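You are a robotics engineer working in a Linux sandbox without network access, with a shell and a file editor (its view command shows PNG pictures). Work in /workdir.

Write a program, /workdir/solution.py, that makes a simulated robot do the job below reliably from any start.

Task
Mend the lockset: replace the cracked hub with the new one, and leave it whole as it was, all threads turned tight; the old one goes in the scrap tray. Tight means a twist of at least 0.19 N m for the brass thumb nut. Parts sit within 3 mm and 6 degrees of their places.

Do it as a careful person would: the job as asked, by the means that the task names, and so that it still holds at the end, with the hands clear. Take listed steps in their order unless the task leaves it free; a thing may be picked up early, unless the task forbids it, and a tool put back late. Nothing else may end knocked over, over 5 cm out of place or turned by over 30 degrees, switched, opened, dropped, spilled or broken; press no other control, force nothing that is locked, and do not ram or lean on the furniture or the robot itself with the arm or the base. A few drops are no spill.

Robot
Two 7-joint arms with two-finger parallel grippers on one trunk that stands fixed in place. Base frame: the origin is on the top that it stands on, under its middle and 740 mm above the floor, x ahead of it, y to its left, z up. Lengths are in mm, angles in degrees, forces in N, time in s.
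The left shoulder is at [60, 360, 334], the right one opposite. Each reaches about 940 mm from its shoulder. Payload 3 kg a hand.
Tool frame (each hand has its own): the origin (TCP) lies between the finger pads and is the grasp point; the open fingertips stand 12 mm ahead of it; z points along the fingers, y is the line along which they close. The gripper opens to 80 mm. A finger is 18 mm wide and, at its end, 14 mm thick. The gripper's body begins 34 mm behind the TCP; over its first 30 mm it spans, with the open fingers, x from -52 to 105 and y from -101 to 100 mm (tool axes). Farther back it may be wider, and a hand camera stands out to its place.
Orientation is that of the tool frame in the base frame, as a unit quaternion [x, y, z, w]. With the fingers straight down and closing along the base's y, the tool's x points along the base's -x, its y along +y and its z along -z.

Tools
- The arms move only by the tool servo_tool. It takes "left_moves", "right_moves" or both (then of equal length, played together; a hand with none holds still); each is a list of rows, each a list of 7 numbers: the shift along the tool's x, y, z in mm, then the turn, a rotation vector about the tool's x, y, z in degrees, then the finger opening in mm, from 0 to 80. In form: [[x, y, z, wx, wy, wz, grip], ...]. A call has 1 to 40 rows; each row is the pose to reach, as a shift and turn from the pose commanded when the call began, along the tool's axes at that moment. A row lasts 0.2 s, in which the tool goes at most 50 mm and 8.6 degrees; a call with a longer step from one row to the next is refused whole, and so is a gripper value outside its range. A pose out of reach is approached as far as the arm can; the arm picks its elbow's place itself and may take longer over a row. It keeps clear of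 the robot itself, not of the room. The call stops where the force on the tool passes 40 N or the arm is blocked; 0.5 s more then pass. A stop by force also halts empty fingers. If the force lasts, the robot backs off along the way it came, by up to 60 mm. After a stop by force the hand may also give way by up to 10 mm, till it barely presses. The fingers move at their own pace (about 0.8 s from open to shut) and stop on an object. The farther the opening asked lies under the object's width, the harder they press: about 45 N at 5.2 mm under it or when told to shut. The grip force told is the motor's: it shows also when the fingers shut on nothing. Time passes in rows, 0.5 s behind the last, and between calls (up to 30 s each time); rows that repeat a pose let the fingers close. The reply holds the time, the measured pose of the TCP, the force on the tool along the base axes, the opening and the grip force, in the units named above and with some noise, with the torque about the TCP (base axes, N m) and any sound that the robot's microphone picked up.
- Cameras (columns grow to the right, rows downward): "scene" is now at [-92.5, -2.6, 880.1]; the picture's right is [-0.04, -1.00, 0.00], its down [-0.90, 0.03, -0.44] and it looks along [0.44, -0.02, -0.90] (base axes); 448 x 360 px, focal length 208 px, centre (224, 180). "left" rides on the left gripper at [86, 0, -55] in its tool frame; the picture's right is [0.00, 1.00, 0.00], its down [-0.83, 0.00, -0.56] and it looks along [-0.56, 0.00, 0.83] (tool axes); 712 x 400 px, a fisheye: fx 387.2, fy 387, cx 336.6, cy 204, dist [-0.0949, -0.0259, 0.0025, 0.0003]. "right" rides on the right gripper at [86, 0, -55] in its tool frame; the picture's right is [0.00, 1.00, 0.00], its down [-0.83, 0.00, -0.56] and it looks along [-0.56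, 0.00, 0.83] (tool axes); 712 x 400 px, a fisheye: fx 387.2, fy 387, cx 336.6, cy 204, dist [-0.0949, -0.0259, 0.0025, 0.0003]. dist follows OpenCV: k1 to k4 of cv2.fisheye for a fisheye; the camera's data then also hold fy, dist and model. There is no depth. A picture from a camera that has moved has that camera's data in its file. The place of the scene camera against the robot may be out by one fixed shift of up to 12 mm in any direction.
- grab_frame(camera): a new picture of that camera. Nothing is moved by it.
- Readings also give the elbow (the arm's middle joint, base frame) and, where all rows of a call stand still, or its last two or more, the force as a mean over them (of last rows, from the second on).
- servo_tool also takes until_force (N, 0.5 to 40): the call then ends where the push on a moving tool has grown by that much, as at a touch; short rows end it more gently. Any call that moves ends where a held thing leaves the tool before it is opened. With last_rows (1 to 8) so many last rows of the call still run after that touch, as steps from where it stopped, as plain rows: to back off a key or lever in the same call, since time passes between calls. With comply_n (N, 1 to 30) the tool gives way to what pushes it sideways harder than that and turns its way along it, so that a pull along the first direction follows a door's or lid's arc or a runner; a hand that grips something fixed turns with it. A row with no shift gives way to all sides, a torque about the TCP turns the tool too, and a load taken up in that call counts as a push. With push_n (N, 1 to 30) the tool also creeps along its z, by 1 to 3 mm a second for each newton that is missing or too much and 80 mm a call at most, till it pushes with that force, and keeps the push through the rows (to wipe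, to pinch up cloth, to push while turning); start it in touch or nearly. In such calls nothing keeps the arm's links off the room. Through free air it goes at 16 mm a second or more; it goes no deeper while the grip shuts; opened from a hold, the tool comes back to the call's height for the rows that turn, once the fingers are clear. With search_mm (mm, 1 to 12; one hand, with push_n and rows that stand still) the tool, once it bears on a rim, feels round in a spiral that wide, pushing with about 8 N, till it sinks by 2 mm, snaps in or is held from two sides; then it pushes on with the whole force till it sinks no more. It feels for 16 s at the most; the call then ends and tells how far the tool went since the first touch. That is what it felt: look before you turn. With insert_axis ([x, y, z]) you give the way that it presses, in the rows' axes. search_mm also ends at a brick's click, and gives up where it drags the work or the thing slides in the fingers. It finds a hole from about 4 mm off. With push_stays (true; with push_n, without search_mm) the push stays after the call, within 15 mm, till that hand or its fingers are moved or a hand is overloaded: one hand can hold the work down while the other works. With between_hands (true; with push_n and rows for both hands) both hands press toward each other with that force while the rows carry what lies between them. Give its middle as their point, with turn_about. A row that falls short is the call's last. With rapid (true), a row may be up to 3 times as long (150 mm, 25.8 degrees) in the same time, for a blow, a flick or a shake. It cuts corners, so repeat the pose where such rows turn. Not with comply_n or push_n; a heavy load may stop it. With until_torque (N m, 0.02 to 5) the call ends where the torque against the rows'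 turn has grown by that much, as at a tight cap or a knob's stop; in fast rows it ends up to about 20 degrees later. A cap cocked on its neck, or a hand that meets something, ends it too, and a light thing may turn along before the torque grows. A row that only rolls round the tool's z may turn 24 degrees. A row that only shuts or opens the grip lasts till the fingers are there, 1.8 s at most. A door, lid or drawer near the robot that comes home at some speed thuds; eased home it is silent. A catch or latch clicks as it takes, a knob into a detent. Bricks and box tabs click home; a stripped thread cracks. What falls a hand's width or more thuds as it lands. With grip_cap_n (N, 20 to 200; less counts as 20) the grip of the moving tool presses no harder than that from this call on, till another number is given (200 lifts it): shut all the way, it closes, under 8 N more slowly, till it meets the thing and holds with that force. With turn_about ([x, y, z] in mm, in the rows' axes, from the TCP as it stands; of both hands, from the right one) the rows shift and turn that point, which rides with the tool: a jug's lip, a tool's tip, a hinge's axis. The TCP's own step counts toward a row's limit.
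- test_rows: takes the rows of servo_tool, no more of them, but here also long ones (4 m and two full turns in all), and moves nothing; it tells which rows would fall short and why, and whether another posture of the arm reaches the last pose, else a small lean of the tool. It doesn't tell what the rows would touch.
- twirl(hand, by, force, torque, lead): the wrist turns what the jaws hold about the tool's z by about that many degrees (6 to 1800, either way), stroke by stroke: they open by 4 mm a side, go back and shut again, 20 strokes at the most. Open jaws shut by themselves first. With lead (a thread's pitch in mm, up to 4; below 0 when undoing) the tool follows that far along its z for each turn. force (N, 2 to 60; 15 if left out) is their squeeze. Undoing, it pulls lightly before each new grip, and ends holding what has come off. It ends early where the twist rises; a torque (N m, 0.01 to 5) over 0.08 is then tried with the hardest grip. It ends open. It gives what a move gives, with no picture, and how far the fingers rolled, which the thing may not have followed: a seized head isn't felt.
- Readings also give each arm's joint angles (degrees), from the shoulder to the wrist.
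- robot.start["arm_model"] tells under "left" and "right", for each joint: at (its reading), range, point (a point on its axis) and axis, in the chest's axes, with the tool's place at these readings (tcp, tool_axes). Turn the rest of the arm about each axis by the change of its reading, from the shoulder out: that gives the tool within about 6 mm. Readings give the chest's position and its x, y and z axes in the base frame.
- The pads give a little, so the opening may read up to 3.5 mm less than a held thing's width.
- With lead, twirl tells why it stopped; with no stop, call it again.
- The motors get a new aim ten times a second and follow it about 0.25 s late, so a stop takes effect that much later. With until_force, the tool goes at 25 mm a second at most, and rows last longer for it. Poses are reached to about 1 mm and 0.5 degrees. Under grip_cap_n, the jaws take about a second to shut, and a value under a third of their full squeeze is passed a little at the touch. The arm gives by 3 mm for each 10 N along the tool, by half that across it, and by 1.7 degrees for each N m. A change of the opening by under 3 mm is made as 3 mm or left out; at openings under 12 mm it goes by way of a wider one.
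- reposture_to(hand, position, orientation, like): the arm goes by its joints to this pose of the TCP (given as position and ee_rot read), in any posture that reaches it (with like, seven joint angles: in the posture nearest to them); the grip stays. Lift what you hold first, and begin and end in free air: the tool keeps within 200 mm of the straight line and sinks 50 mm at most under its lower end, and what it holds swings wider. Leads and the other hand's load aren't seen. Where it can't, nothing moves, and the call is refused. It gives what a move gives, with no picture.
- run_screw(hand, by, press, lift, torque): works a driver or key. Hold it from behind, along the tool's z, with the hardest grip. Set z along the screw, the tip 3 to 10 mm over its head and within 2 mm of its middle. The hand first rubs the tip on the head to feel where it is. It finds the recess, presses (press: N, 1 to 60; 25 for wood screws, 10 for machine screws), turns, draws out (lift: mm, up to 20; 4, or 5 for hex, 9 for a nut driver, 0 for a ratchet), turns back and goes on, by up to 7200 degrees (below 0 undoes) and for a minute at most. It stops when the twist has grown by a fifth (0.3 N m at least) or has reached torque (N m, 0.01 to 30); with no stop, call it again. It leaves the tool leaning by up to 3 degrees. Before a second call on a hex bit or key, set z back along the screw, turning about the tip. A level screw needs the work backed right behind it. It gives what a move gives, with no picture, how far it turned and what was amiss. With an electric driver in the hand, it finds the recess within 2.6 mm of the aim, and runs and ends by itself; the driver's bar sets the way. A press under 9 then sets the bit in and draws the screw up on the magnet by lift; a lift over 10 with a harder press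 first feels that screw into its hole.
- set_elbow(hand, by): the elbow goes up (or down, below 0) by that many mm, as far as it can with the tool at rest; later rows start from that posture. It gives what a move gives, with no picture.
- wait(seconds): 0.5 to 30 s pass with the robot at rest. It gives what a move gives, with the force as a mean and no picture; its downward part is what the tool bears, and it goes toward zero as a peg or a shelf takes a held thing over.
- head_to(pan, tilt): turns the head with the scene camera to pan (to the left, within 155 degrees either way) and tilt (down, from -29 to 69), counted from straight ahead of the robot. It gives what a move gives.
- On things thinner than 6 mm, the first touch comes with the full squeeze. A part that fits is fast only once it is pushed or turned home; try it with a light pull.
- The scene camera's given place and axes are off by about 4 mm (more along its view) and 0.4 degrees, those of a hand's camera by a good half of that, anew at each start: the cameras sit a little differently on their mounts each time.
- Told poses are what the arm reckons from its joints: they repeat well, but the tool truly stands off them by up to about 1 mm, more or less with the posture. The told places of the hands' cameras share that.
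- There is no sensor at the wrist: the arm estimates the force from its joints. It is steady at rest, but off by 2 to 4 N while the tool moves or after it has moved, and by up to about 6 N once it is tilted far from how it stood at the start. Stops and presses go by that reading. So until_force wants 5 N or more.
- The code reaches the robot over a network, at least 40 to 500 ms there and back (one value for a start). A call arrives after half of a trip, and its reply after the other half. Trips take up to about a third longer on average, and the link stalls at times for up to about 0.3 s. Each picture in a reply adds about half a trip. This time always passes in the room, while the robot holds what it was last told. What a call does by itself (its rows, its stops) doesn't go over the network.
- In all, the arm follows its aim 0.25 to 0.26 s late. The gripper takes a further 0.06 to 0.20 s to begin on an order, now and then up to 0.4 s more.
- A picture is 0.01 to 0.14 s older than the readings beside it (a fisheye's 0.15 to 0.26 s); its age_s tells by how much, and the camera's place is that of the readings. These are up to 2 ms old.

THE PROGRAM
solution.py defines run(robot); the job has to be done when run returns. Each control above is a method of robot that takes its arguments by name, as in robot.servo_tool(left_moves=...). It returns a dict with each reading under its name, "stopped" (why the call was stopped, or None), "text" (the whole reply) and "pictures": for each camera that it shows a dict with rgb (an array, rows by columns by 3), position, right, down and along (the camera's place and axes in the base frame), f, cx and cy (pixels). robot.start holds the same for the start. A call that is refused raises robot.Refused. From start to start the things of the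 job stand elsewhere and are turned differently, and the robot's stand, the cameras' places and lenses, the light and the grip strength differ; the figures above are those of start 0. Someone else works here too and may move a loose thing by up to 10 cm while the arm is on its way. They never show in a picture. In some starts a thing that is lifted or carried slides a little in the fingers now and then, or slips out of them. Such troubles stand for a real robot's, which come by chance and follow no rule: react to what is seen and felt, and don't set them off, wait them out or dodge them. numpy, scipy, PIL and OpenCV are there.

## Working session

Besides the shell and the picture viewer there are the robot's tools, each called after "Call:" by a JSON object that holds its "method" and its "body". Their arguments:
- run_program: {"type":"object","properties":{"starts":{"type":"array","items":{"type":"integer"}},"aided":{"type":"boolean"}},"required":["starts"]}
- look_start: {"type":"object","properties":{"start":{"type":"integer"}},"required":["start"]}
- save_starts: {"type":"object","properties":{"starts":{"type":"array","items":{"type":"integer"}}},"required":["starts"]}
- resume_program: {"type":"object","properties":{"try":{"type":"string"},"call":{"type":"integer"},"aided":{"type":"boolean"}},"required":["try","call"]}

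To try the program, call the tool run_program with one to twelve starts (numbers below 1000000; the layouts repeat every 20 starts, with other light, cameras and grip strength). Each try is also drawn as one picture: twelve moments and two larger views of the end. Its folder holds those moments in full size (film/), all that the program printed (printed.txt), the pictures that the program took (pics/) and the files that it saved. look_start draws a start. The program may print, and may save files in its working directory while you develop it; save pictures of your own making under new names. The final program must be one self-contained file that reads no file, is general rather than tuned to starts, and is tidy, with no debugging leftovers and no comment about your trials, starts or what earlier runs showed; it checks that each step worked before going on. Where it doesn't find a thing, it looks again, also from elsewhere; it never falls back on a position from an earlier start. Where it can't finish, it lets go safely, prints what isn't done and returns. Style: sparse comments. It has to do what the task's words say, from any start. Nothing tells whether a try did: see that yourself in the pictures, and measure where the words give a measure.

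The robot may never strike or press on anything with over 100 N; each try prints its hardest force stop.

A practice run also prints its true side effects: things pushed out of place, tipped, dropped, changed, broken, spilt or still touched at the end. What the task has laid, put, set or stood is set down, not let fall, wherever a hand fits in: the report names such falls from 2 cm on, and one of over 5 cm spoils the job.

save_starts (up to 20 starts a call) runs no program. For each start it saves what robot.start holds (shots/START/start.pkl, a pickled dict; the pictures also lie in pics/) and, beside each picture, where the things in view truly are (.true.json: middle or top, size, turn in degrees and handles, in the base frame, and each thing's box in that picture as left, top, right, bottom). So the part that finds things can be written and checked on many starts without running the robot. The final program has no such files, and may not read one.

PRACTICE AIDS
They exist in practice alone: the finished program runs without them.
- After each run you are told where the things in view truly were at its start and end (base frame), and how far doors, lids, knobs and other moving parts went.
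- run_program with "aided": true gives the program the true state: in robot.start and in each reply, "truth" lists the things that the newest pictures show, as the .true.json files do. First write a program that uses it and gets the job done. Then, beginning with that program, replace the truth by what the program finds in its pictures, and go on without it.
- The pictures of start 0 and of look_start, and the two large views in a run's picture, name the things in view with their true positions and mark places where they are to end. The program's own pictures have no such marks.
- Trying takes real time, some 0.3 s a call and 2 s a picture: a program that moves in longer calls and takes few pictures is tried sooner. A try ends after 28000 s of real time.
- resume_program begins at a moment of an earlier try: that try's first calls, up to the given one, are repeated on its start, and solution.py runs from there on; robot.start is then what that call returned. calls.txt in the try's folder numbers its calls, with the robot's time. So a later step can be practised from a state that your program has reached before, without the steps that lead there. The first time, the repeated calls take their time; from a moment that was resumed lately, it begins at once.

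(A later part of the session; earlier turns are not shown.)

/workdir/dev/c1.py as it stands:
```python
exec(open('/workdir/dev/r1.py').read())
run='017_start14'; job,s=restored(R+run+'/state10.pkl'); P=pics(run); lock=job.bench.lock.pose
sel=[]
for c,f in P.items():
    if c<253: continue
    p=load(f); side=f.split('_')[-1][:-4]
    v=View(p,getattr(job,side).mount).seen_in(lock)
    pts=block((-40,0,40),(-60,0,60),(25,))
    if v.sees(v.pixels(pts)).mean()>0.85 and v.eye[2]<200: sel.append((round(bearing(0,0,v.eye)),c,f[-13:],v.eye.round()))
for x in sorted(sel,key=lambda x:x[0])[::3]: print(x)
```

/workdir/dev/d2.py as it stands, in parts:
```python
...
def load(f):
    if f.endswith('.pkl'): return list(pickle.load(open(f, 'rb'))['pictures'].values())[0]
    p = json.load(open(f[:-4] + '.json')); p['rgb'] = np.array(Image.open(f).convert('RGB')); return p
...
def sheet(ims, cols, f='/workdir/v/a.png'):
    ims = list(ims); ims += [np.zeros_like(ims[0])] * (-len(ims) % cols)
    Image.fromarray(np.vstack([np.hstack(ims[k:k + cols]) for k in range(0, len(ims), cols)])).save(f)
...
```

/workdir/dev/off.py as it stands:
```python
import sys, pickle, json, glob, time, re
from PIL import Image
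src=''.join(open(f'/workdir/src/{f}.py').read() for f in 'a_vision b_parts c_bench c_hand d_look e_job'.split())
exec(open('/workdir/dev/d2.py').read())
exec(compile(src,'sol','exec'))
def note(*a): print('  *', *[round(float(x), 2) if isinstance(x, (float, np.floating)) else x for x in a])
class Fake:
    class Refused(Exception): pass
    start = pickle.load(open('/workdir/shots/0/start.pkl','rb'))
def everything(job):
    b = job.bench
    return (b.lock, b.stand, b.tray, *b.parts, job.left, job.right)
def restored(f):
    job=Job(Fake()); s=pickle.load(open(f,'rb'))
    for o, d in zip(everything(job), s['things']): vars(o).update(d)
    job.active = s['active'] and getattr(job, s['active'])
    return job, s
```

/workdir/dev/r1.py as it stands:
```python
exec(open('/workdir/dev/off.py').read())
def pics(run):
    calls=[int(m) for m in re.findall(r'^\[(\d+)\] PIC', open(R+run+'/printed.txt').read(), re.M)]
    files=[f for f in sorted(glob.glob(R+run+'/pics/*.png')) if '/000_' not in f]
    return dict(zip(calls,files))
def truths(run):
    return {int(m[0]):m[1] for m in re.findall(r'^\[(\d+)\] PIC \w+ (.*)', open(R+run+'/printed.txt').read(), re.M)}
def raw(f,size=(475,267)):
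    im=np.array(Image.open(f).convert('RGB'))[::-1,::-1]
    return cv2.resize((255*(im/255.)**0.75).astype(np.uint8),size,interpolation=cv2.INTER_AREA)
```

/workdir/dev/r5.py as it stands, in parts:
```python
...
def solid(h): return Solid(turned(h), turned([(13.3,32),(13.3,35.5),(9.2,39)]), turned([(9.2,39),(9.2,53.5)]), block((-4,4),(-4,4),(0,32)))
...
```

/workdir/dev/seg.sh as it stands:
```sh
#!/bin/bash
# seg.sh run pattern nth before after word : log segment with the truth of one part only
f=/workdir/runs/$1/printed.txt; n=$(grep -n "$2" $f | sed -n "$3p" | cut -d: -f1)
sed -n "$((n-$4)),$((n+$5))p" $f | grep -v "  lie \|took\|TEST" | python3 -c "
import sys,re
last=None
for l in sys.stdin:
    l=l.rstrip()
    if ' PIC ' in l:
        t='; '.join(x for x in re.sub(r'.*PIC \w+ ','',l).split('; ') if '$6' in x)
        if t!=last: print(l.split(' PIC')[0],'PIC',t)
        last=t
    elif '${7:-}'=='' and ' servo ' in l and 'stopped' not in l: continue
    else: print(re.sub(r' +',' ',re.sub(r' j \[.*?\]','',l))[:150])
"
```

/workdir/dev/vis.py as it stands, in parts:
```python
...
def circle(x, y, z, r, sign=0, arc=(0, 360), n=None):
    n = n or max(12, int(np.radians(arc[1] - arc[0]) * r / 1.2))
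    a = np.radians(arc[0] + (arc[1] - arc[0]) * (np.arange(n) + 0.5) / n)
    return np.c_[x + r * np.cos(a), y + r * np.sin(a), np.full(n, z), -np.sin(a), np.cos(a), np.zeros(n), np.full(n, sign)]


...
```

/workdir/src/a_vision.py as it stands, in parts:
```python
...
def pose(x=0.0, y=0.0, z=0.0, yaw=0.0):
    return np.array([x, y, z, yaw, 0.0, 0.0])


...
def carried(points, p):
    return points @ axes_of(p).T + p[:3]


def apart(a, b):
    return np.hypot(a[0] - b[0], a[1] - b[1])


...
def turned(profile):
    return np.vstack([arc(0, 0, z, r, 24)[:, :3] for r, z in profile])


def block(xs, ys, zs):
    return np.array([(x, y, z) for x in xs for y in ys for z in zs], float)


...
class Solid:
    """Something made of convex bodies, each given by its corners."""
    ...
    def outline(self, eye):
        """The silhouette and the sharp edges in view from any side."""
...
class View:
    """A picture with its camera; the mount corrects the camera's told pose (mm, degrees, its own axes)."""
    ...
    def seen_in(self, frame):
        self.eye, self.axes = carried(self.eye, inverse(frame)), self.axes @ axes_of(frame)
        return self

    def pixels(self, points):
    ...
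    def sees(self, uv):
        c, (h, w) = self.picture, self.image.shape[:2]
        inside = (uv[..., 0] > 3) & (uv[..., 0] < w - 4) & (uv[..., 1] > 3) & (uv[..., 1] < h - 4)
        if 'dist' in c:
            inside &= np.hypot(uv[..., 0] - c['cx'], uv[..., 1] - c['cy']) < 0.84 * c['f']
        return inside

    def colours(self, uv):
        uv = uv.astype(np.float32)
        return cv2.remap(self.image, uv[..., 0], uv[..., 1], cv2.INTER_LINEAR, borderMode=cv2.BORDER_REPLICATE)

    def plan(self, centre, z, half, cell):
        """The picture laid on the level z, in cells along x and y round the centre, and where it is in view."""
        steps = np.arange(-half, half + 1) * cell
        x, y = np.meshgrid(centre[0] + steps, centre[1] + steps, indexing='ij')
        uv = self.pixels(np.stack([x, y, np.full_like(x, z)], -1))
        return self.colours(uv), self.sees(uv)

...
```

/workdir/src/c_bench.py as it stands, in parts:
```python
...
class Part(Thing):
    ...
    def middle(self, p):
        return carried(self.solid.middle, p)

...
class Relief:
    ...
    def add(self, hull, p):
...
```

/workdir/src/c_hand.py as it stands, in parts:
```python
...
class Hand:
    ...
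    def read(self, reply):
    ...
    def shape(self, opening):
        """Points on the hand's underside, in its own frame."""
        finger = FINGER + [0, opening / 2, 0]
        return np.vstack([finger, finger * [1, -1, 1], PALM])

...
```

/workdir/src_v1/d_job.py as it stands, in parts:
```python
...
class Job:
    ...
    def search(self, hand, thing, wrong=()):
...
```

```bash
cd /workdir; sed -i "s|files=\[f for f in sorted(glob.glob(R+run+'/pics/\*.png')) if '/000_' not in f\]|files=[f for f in sorted(glob.glob(R+run+'/pics/*.png'), key=lambda f:int(f.split('/')[-1].split('_')[0])) if '/000_' not in f]|" dev/r1.py; python dev/c1.py | awk 'NR%3==0' | cut -c1-80 | head -40
```

```text
(-165, 580, '635_right.png', array([-153.,  -41.,  177.]))
(-148, 362, '407_right.png', array([-61., -38., 177.]))
(-142, 1506, '580_right.png', array([-77., -60., 177.]))
(-133, 768, '829_right.png', array([-56., -59., 145.]))
(-125, 810, '872_right.png', array([-63., -90., 176.]))
(-122, 1397, '470_right.png', array([ -84., -135.,  145.]))
(-118, 788, '849_right.png', array([-46., -87., 166.]))
(-116, 774, '835_right.png', array([ -65., -132.,  141.]))
(-112, 652, '709_right.png', array([-29., -74., 141.]))
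(-110, 523, '576_right.png', array([-33., -90., 166.]))
(-108, 1090, '158_right.png', array([ -33., -101.,  165.]))
(-101, 1294, '365_right.png', array([ -21., -112.,  166.]))
(-94, 1504, '578_right.png', array([ -7., -96., 177.]))
(-90, 592, '647_right.png', array([  -0., -180.,  146.]))
(-87, 808, '870_right.png', array([   6., -127.,  175.]))
(-83, 471, '522_right.png', array([  20., -162.,  146.]))
(-79, 1401, '474_right.png', array([  28., -153.,  146.]))
(-77, 697, '755_right.png', array([ 15., -69., 146.]))
(-74, 884, '947_right.png', array([  39., -132.,  146.]))
(-71, 1250, '320_right.png', array([  40., -119.,  145.]))
(-68, 1588, '663_right.png', array([ 39., -99., 146.]))
(-63, 833, '895_right.png', array([  72., -139.,  146.]))
(-58, 396, '443_right.png', array([ 60., -95., 142.]))
(-57, 959, '024_right.png', array([  87., -132.,  146.]))
(-51, 1101, '169_right.png', array([ 184., -226.,  182.]))
(-47, 898, '962_right.png', array([ 190., -202.,  191.]))
(-44, 790, '851_right.png', array([ 93., -89., 166.]))
(-43, 1702, '779_right.png', array([ 65., -61., 178.]))
(-40, 426, '474_right.png', array([ 91., -76., 166.]))
(-36, 770, '831_right.png', array([ 85., -61., 146.]))
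(-31, 1592, '667_right.png', array([110., -65., 145.]))
(-25, 1536, '611_right.png', array([129., -60., 140.]))
(-20, 1022, '088_right.png', array([128., -46., 141.]))
(-16, 1413, '486_right.png', array([168., -47., 141.]))
(-5, 1310, '381_right.png', array([116.,  -9., 141.]))
(9, 505, '557_right.png', array([264.,  41., 174.]))
(64, 686, '/744_left.png', array([103., 207., 192.]))
(88, 558, '/612_left.png', array([ 11., 372., 192.]))
(89, 741, '/801_left.png', array([  7., 349., 193.]))
```

```bash
cd /workdir; cat > dev/c2.py <<'E'
exec(open('/workdir/dev/r1.py').read())
run='017_start14'; job,s=restored(R+run+'/state10.pkl'); P=pics(run); lock=job.bench.lock.pose
def V(c): return View(load(P[c]),job.right.mount).seen_in(lock)
c9=[c for c in P if 209<c<216]; print(c9)
B=[block((-22,4),(48,90),(16,34)),block((-5,8),(-2,48),(16,22)),block((23,44),(55,90),(16,36)),block((27,38),(18,55),(20,31)),
   block((22,44),(12,18),(16,34)),block((27,35),(-43,12),(16,28)),block((12,27),(-30,-24),(16,28)),turned([(6,16),(6,26)])+[-19.5,15.5,0],turned([(3,26),(3,39)])+[-19.5,15.5,0],turned([(2,16),(2,38)])+[-29,-15,0],turned([(12,16),(12,19)])+[0,-32,0]]
if len(sys.argv)>1: exec(open(sys.argv[1]).read())
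S=Solid(*B)
ims=[]
for c in (c9[0],362,426,1310):
    v=V(c); print(v.eye)
    box=np.c_[block((-50,50),(-60,85),(16,40)),np.zeros((8,4))]
    uv=v.pixels(box[:,:3]); lo=np.maximum(uv.min(0),0).astype(int); hi=np.minimum(uv.max(0),(712,400)).astype(int)
    im=(255*(v.picture['rgb'][lo[1]:hi[1],lo[0]:hi[0]]/255.)**0.55).astype(np.uint8); z=min(760/im.shape[1],700/im.shape[0])
    im=cv2.resize(im,None,fx=z,fy=z,interpolation=cv2.INTER_CUBIC)
    for p in ((v.pixels(S.outline(v.eye)[:,:3])-lo+.5)*z-.5): cv2.circle(im,tuple(np.round(p*4).astype(int)),4,(0,255,0),-1,cv2.LINE_AA,2)
    im=im[::-1,::-1]; o=np.zeros((700,760,3),np.uint8); im=im[:700,:760]; o[:im.shape[0],:im.shape[1]]=im; ims.append(o)
sheet(ims,2)
E
python dev/c2.py
```

```text
[211, 213]
[  -0.   -101.05  180.41]
[-60.65 -37.92 176.71]
[ 91.44 -76.27 165.71]
[115.54  -9.45 140.51]
```

View /workdir/v/a.png

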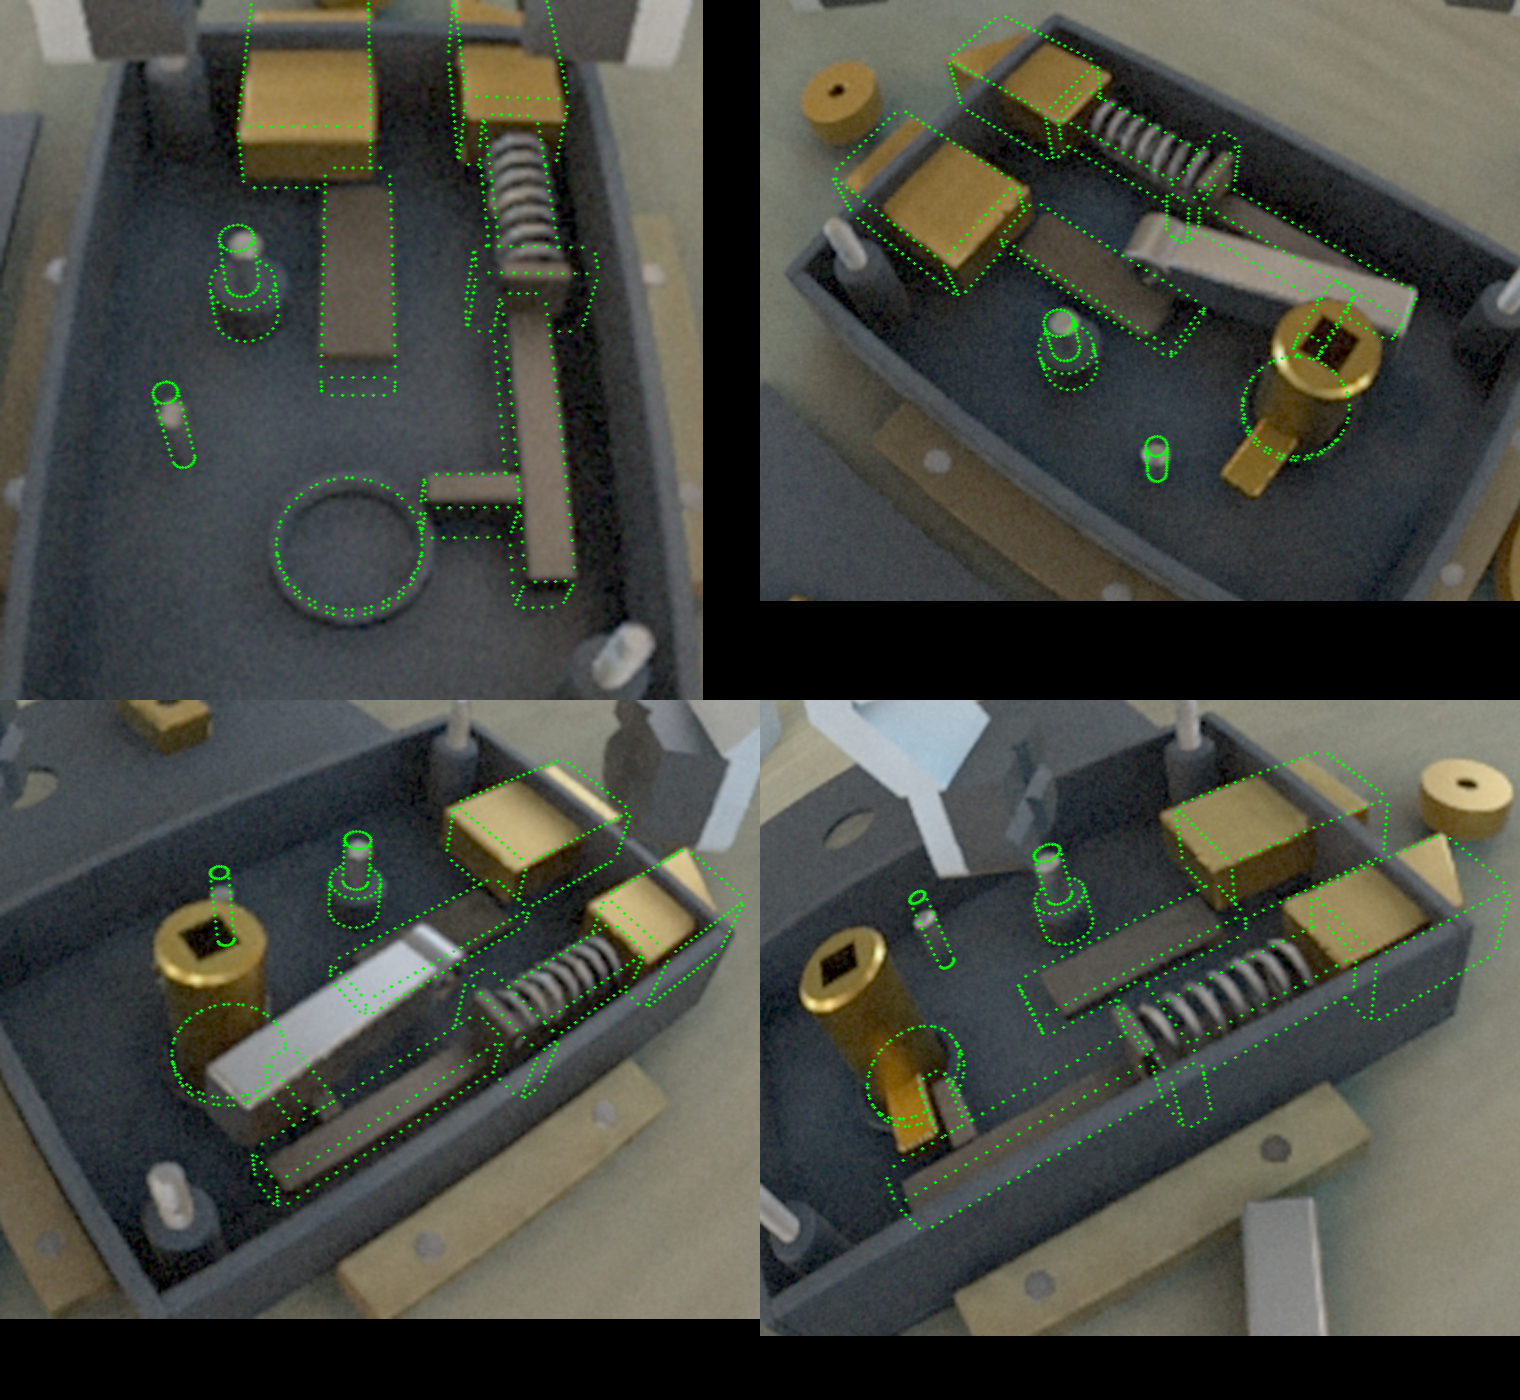

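```bash
cd /workdir; cat > dev/k1.py <<'E'
exec(open('/workdir/dev/r1.py').read())
import os
rows=[]
for run in sorted(os.listdir(R)):
    if run[:3] not in ('015','017'): continue
    P=pics(run); job,s=restored(R+run+'/state3.pkl'); b=job.bench
    parts={p.name:p for p in b.parts}; last=None; seen=set(); known={}
    for l in open(R+run+'/printed.txt'):
        m=re.match(r'\[(\d+)\] PIC (\w+) (.*)',l)
        if m:
            last=int(m[1]); side=m[2]; tr=m[3]; continue
        m=re.match(r'  \* sighting (.*?) \[(.*?)\] (.*)',l)
        if m and last in P and side!='scene':
            part=parts[m[1]]; p=np.array(m[2].split(),float); mid=part.middle(p)
            key=(m[1],)+tuple((mid/8).round())
            if key in seen: continue
            seen.add(key)
            word=m[1].split()[-1]
            cs=[np.array(eval(x)) for x in re.findall(word+r' (\[.*?\])',tr)]
            d=min([apart(c,mid) for c in cs] or [999])
            v=View(load(P[last]),getattr(job,side).mount)
            pts=mid+0.75*(carried(part.solid.cloud,p)-mid); uv=v.pixels(pts); uv=uv[v.sees(uv)]
            if not len(uv): continue
            c=v.colours(uv[None])[0]; br=(c[:,0]-c[:,2])/(c[:,0]+c[:,2]+15)
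            bd=v.plan(b.lock.pose,12,50,3.0); bc=np.median(bd[0][bd[1]],0) if bd[1].any() else np.ones(3)
            rel=mid-b.lock.pose[:3]
            rows.append((m[1],d<15,run[-7:],float(m[3]),np.median(br),np.median(c.mean(1))/bc.mean(),(bc[0]-bc[2])/(bc[0]+bc[2]+15),rel))
pickle.dump(rows,open('/tmp/k1.pkl','wb'))
for name in parts:
    for r in rows:
        if r[0]==name and r[1]: print(name,'TRUE',r[2],'share %.2f brass %.2f light %.2f board %.2f'%r[3:7],r[7].round())
    f=[r for r in rows if r[0]==name and not r[1]]; g=[r for r in f if r[7][0]<181]
    if g: print(name,'false',len(f),'not leaflet',len(g),'share',np.percentile([r[3] for r in g],(10,50,90,100)),'brass',np.percentile([r[4] for r in g],(0,10,25,50,75,90,100)),'light',np.percentile([r[5] for r in g],(10,50,75,90)))
E
python dev/k1.py
```

```text
Traceback (most recent call last):
  File "/workdir/dev/k1.py", line 6, in <module>
    P=pics(run); job,s=restored(R+run+'/state3.pkl'); b=job.bench
                       ~~~~~~~~^^^^^^^^^^^^^^^^^^^^^
  File "<string>", line 14, in restored
FileNotFoundError: [Errno 2] No such file or directory: '/workdir/runs/015_start10/state3.pkl'
```

```bash
cd /workdir; sed -i "s|if run\[:3\] not in ('015','017'): continue|if not os.path.exists(R+run+'/state3.pkl') or run[:3] not in ('015','017'): continue|" dev/k1.py; python dev/k1.py
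```

```text
lever TRUE start14 share 0.64 brass 0.08 light 1.81 board 0.13 [15. -6. 19.]
lever TRUE start14 share 0.43 brass -0.07 light 0.13 board 0.14 [ 27. -16.  30.]
lever TRUE start14 share 0.57 brass -0.03 light 1.23 board 0.12 [ 21. -25.  50.]
lever TRUE start14 share 0.53 brass 0.05 light 0.61 board 0.13 [13. -2. 29.]
lever TRUE start14 share 0.46 brass 0.04 light 0.37 board 0.13 [ 17. -19.  30.]
lever TRUE start14 share 0.57 brass 0.55 light 0.42 board 0.13 [  0. -10.  49.]
lever TRUE start14 share 0.59 brass 0.13 light 0.59 board 0.13 [ 22. -10.  29.]
lever TRUE start14 share 0.69 brass -0.01 light 1.44 board 0.15 [ 14. -11.  29.]
lever TRUE start14 share 0.61 brass 0.06 light 1.84 board 0.14 [96.  3. 18.]
lever TRUE start14 share 0.67 brass 0.10 light 1.95 board 0.13 [94. -2. 30.]
lever TRUE start14 share 0.64 brass 0.11 light 1.00 board 0.12 [82.  0. 29.]
lever TRUE start14 share 0.60 brass 0.11 light 1.88 board 0.13 [97.  4. 18.]
lever TRUE start16 share 0.74 brass 0.06 light 1.58 board 0.14 [-19. -11.  29.]
lever TRUE start18 share 0.72 brass 0.02 light 1.29 board 0.14 [26. -6. 29.]
lever TRUE start18 share 0.47 brass 0.01 light 0.06 board 0.14 [ 41. -15.  29.]
lever TRUE start18 share 0.70 brass 0.07 light 0.13 board 0.13 [ 41. -11.  49.]
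lever TRUE start18 share 0.50 brass 0.03 light 0.07 board 0.14 [ 38. -15.  61.]
lever TRUE start18 share 0.60 brass 0.03 light 1.17 board 0.14 [ 30. -20.  29.]
lever TRUE start18 share 0.67 brass 0.01 light 1.22 board 0.14 [28.  0. 19.]
lever TRUE start18 share 0.59 brass 0.04 light 1.16 board 0.14 [ 30. -17.  30.]
lever TRUE start18 share 0.64 brass 0.05 light 0.27 board 0.13 [ 36. -18.  49.]
lever false 504 not leaflet 426 share [0.43 0.52 0.65 0.87] brass [-0.17 -0.06  0.01  0.09  0.2   0.49  0.61] light [0.14 0.49 0.82 1.05]
rose TRUE start12 share 0.86 brass 0.44 light 0.70 board 0.17 [ 1. 57. 50.]
rose TRUE start14 share 0.96 brass 0.45 light 0.61 board 0.10 [   0. -117.   19.]
rose TRUE start14 share 0.44 brass 0.48 light 1.16 board 0.10 [  11. -107.   26.]
rose TRUE start16 share 0.55 brass 0.46 light 0.47 board 0.12 [ 1. 22. 66.]
rose TRUE start18 share 0.83 brass 0.49 light 0.66 board 0.16 [ -1. 106.  29.]
rose TRUE start20 share 0.95 brass 0.43 light 0.44 board 0.17 [   0. -133.   19.]
rose false 22 not leaflet 20 share [0.4  0.45 0.57 0.63] brass [0.04 0.06 0.08 0.15 0.33 0.41 0.49] light [0.39 0.63 0.79 0.93]
nut TRUE start11 share 0.91 brass 0.47 light 2.16 board 0.16 [ 36. -61.  50.]
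nut TRUE start11 share 0.76 brass 0.39 light 1.48 board 0.14 [-34.  60.  55.]
nut TRUE start11 share 0.52 brass 0.13 light 0.78 board 0.14 [ 34. -43.  55.]
nut TRUE start11 share 0.72 brass 0.52 light 1.11 board 0.14 [-33.  83.  55.]
nut TRUE start11 share 0.60 brass 0.44 light 0.65 board 0.14 [ 33. -32.  55.]
nut TRUE start13 share 0.83 brass 0.49 light 1.70 board 0.15 [ 106. -109.   19.]
nut TRUE start13 share 0.52 brass 0.44 light 1.18 board 0.15 [-35.  58.  55.]
nut TRUE start13 share 0.85 brass 0.48 light 1.82 board 0.14 [ 106. -100.   19.]
nut TRUE start13 share 0.84 brass 0.51 light 1.53 board 0.14 [  79. -105.   19.]
nut TRUE start16 share 0.97 brass 0.48 light 2.13 board 0.13 [125. 131.  19.]
nut TRUE start17 share 0.78 brass 0.56 light 0.83 board 0.20 [ 38. -92.  22.]
nut TRUE start17 share 0.71 brass 0.56 light 0.81 board 0.20 [ 38. -92.  22.]
nut TRUE start17 share 0.55 brass 0.35 light 1.70 board 0.20 [-39.  72.  55.]
nut TRUE start18 share 0.87 brass 0.48 light 1.28 board 0.11 [ 65. -68.  19.]
nut TRUE start18 share 0.99 brass 0.48 light 0.90 board 0.16 [ 120. -108.   19.]
nut TRUE start20 share 0.91 brass 0.47 light 0.95 board 0.16 [  7. 104.  19.]
nut TRUE start20 share 0.96 brass 0.47 light 1.07 board 0.17 [  40. -249.   24.]
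nut TRUE start20 share 0.42 brass 0.49 light 0.88 board 0.15 [  40. -245.   24.]
nut TRUE start20 share 0.75 brass 0.47 light 0.93 board 0.14 [  35. -246.   24.]
nut TRUE start21 share 0.54 brass 0.45 light 0.70 board 0.10 [-11. 106.  24.]
nut TRUE start21 share 0.43 brass 0.43 light 0.80 board 0.10 [ -9. 121.  24.]
nut false 265 not leaflet 208 share [0.41 0.48 0.6  0.82] brass [-0.07  0.02  0.07  0.24  0.42  0.52  0.74] light [0.38 0.74 1.05 1.46]
cracked hub TRUE start14 share 0.76 brass 0.12 light 0.54 board 0.10 [  39. -179.   31.]
cracked hub TRUE start18 share 0.59 brass 0.05 light 0.77 board 0.14 [ 17. -44.  33.]
cracked hub TRUE start18 share 0.47 brass 0.07 light 0.50 board 0.14 [ 18. -66.  62.]
cracked hub TRUE start18 share 0.53 brass 0.10 light 0.41 board 0.17 [ 10. -57.  52.]
cracked hub TRUE start18 share 0.46 brass 0.61 light 0.42 board 0.13 [ -35. -196.   33.]
cracked hub false 96 not leaflet 92 share [0.42 0.46 0.56 0.72] brass [-0.07 -0.01  0.05  0.09  0.23  0.49  0.6 ] light [0.26 0.61 0.94 1.33]
new hub TRUE start11 share 0.87 brass 0.56 light 0.70 board 0.14 [ -18. -286.   31.]
new hub TRUE start12 share 0.76 brass 0.62 light 0.50 board 0.16 [ -78. -132.   31.]
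new hub TRUE start12 share 0.51 brass 0.65 light 0.50 board 0.16 [ -72. -148.   31.]
new hub TRUE start12 share 0.45 brass 0.29 light 1.92 board 0.16 [ -5. -28.  52.]
new hub TRUE start13 share 0.97 brass 0.59 light 0.47 board 0.16 [-108. -144.   31.]
new hub TRUE start14 share 0.87 brass 0.60 light 0.47 board 0.11 [  65. -210.   31.]
new hub TRUE start14 share 0.52 brass 0.35 light 1.43 board 0.11 [-14. -39.  61.]
new hub TRUE start14 share 0.50 brass 0.48 light 1.46 board 0.11 [ 12. -40.  61.]
new hub TRUE start16 share 0.94 brass 0.61 light 0.51 board 0.12 [ -41. -116.   31.]
new hub TRUE start16 share 0.49 brass 0.36 light 1.65 board 0.12 [-12. -38.  61.]
new hub TRUE start16 share 0.46 brass 0.37 light 0.85 board 0.12 [  6. -31.  61.]
new hub TRUE start17 share 0.84 brass 0.67 light 0.51 board 0.22 [ -83. -113.   31.]
new hub TRUE start17 share 0.48 brass 0.40 light 1.71 board 0.22 [-13. -38.  61.]
new hub TRUE start17 share 0.42 brass 0.51 light 0.58 board 0.22 [  8. -36.  64.]
new hub TRUE start18 share 0.95 brass 0.56 light 0.41 board 0.14 [ -37. -182.   31.]
new hub TRUE start18 share 0.55 brass 0.47 light 1.03 board 0.14 [  2. -38.  64.]
new hub TRUE start20 share 0.78 brass 0.63 light 0.58 board 0.16 [-100. -147.   31.]
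new hub TRUE start20 share 0.51 brass 0.31 light 1.86 board 0.16 [-13. -39.  61.]
new hub TRUE start21 share 0.53 brass 0.15 light 0.73 board 0.11 [  0. -38.  61.]
new hub TRUE start21 share 0.44 brass 0.41 light 0.88 board 0.11 [  9. -31.  62.]
new hub TRUE start21 share 0.86 brass 0.67 light 0.59 board 0.12 [-29. 145.  31.]
new hub false 126 not leaflet 118 share [0.41 0.45 0.56 0.7 ] brass [-0.14 -0.01  0.06  0.21  0.45  0.51  0.61] light [0.31 0.6  0.82 1.04]
knob TRUE start11 share 0.51 brass 0.34 light 1.42 board 0.23 [ 76. 196.  32.]
knob TRUE start12 share 0.48 brass 0.44 light 0.91 board 0.18 [ 60. 201.  32.]
knob TRUE start13 share 0.99 brass 0.01 light 2.17 board 0.21 [ 44. 120.  53.]
knob TRUE start16 share 0.73 brass -0.00 light 2.25 board 0.16 [103. 299.  53.]
knob TRUE start16 share 0.68 brass 0.00 light 2.16 board 0.17 [ 48. 228.  32.]
knob false 24 not leaflet 15 share [0.41 0.43 0.52 0.62] brass [-0.04 -0.03 -0.02  0.32  0.43  0.46  0.49] light [0.54 0.91 1.19 2.43]
```

```bash
cd /workdir; python - <<'E'
import re,glob,numpy as np
for f in sorted(glob.glob('runs/01[1-7]*/printed.txt')):
    L=open(f).read().split('\n')
    for i,l in enumerate(L):
        m=re.match(r'  \* hold (.*?) \[(.*?)\] (\S+) \[(.*?)\] (\S+)',l)
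        if m:
            a=np.array(m[2].split(),float); b=np.array(m[4].split(),float); s,t=float(m[3]),float(m[5])
            if t>s+0.08 or abs(a[0])>1.2 or s<0.5:
                w=m[1].split()[-1]
                tr=[x for x in re.sub(r'.*PIC \w+ ','',L[i-1]).split('; ') if w in x]
                pos=re.search(r'\[ *[-\d. ]+\] j',L[i-2]); 
                print(f[5:16],m[1],a[[0,1,3]],s,b[[0,2,3,5]],t,tr,re.sub(' +',' ',pos[0][:-2]) if pos else '', L[i+1][:40] if 'Try' in L[i+1] else '')
E
```

```text
011_start2/ new hub [ 0.81  0.34 -1.28] 0.66 [ 0.85 -0.08 -0.19 -0.35] 0.77 ['hub [373, 88, 93] -96 0'] [373.2 87.5 109.6 84.7 -0.1 -0.1] 
011_start2/ cover [ 0.43  0.06 -0.22] 0.54 [ 0.01  0.6   0.26 -0.24] 0.76 ['cover [374, 122, 83] -89 0'] [ 373.3 139. 92.3 -179.4 -0.1 -0. ] 
011_start3/ knob [ 0.07 -0.47  0.  ] 0.44 [1.26 0.4  0.17 1.29] 0.66 ['knob [376, 88, 117] -89 2'] [374.8 89. 144.6 0.8 0.3 0. ] 
011_start4/ lever [ 0.07 -0.45 -0.76] 0.69 [-1.82  1.32 -0.89  1.75] 0.85 ['lever [357, 211, 81] -90 0'] [356.8 222.3 90. 90.3 0.2 0.1] 
011_start4/ cover [-0.5   0.13  0.2 ] 0.31 [-1.31 -0.03 -0.03  0.21] 0.4 ['cover [367, 219, 83] -90 0'] [376.9 236.3 91.6 179.9 -0. -0.2] Trying again: the cover has slid in the 
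011_start4/ rose [-0.46 -0.65  0.  ] 0.59 [ 0.53 -0.95 -0.02  0.16] 0.96 ['rose [379, 188, 80] -89 0'] [379.7 186.7 87.8 91.1 -0.2 0.1] 
011_start5/ lever [0.08 0.05 0.02] 0.6 [ 0.84 -0.94 -0.43 -0.07] 0.89 ['lever [306, 62, 81] -90 0'] [306.3 74.7 89.5 89.9 0.1 -0.1] 
011_start6/ lever [-0.3   0.03 -0.25] 0.67 [ 0.36 -0.77 -0.45 -0.28] 0.76 ['lever [357, 59, 80] -90 0'] [356.8 71.4 89.3 90.6 -0. -0. ] 
011_start6/ rose [ 0.13 -0.41  0.  ] 0.72 [ 0.94 -0.75 -0.01  0.09] 0.94 ['rose [376, 38, 82] -90 0'] [376. 35.9 89.6 89.8 0. 0.2] 
011_start7/ new hub [-0.85 -0.26  0.16] 0.47 [-1.21  0.53 -0.33  0.33] 0.57 ['hub [377, 138, 94] 85 0'] [377.6 137.7 111.4 174.3 0.4 0.2] 
011_start7/ rose [-0.69 -0.71  0.  ] 0.62 [ 0.21 -0.83 -0.02  0.06] 0.99 ['rose [377, 140, 81] -91 0'] [377. 139.8 88.8 89.2 0.1 0.2] 
011_start8/ new hub [ 0.59 -0.76  1.15] 0.61 [ 0.78 -0.06  1.07 -0.47] 0.77 ['hub [377, 138, 94] 84 1'] [377.7 138.4 110.8 84.5 -0.1 0.2] 
011_start8/ lever [-0.09 -0.41 -0.09] 0.52 [-1.75  0.81 -0.21  2.25] 0.9 ['lever [358, 160, 81] -90 0'] [358.6 172.7 89.8 89.8 -0.2 0. ] 
011_start8/ rose [-0.14 -1.08  0.  ] 0.9 [ 0.42 -0.51 -0.04  0.28] 0.99 ['rose [378, 138, 82] -91 0'] [378.4 137. 89.9 89.6 0.1 -0.1] 
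011_start9/ lever [-0.39  0.05  0.02] 0.61 [-2.31  1.35 -0.11  2.05] 0.72 ['lever [356, 212, 81] -90 1'] [355.6 224.7 89.7 89.8 0. 0.3] 
011_start9/ nut [ 0.03 -0.21  0.  ] 0.81 [ 0.55 -0.48 -0.01 -0.96] 0.9 ['nut [251, 117, 19] -40 0', 'nut [410, 160, 82] -94 0'] [410.5 161.1 89.3 89.7 -0.1 -0.1] 
011_start9/ nut [-0.54  0.    0.  ] 0.7 [ 0.75 -1.04 -0.   -0.49] 0.87 ['nut [339, 281, 82] -39 0', 'nut [411, 160, 50] -112 0'] [339. 282.2 89.3 89.7 0.2 -0. ] 
011_start9/ rose [-0.66 -0.48  0.  ] 0.72 [-0.05 -0.65 -0.02  0.11] 0.96 ['rose [376, 188, 81] -90 0'] [375.8 188.1 88.8 89.8 0.2 -0. ] 
017_start16 lever [-0.33  0.6  -0.18] 0.42 [-2.67  0.14  0.1   2.36] 0.83 ['lever [305, 109, 80] -89 1'] [305.4 121.1 89. 90.6 -0.3 -0.2] 
017_start16 rose [0.2  0.44 0.  ] 0.85 [ 1.   -0.74  0.   -0.11] 0.97 ['rose [325, 89, 81] -89 1'] [325.7 89. 89.6 90.1 -0.1 -0.1] 
017_start18 knob [0.8  0.51 0.  ] 0.55 [ 4.96 -5.97  0.    0.69] 0.67 ['knob [475, 422, 109] -90 1'] [475.1 422. 136.2 0.2 0.2 0.1] 
017_start20 lever [ 0.12 -0.42 -0.74] 0.56 [-2.46  0.88 -0.16  2.17] 0.86 ['lever [305, 160, 80] -90 0'] [305. 171.7 88.8 90.5 0. -0.2] 
017_start20 cover [ 0.43  0.23 -0.2 ] 0.5 [-0.1   0.61  0.16 -0.34] 0.77 ['cover [324, 170, 83] -89 0'] [ 324.1 187. 92. -179.5 -0.1 -0. ] 
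```

```bash
cd /workdir; python - <<'E'
import re,glob,numpy as np
for f in sorted(glob.glob('runs/01[157]*/printed.txt')):
    J=np.array([eval(m) for m in re.findall(r' j (\[.*?\])',open(f).read())])
    if len(J): print(f[5:16],np.abs(J).max(0)[[0,2,4]], end=' | ')
E
echo; cp -r src src_v3; dev/seg.sh 017_start20 "inspect nut" 4 14 1 nut
```

```text
017_start14 [142 146  81] | 017_start15 [118 120  58] | 017_start16 [56 62 90] | 017_start17 [132 144  97] | 017_start18 [146 145  60] | 017_start19 [48 58 39] | 017_start20 [143 144  63] | 017_start21 [128 165  72] | 
 * inspect nut [308.1 86.39 28.89 0.63 124.66 0. ] 0.29
```

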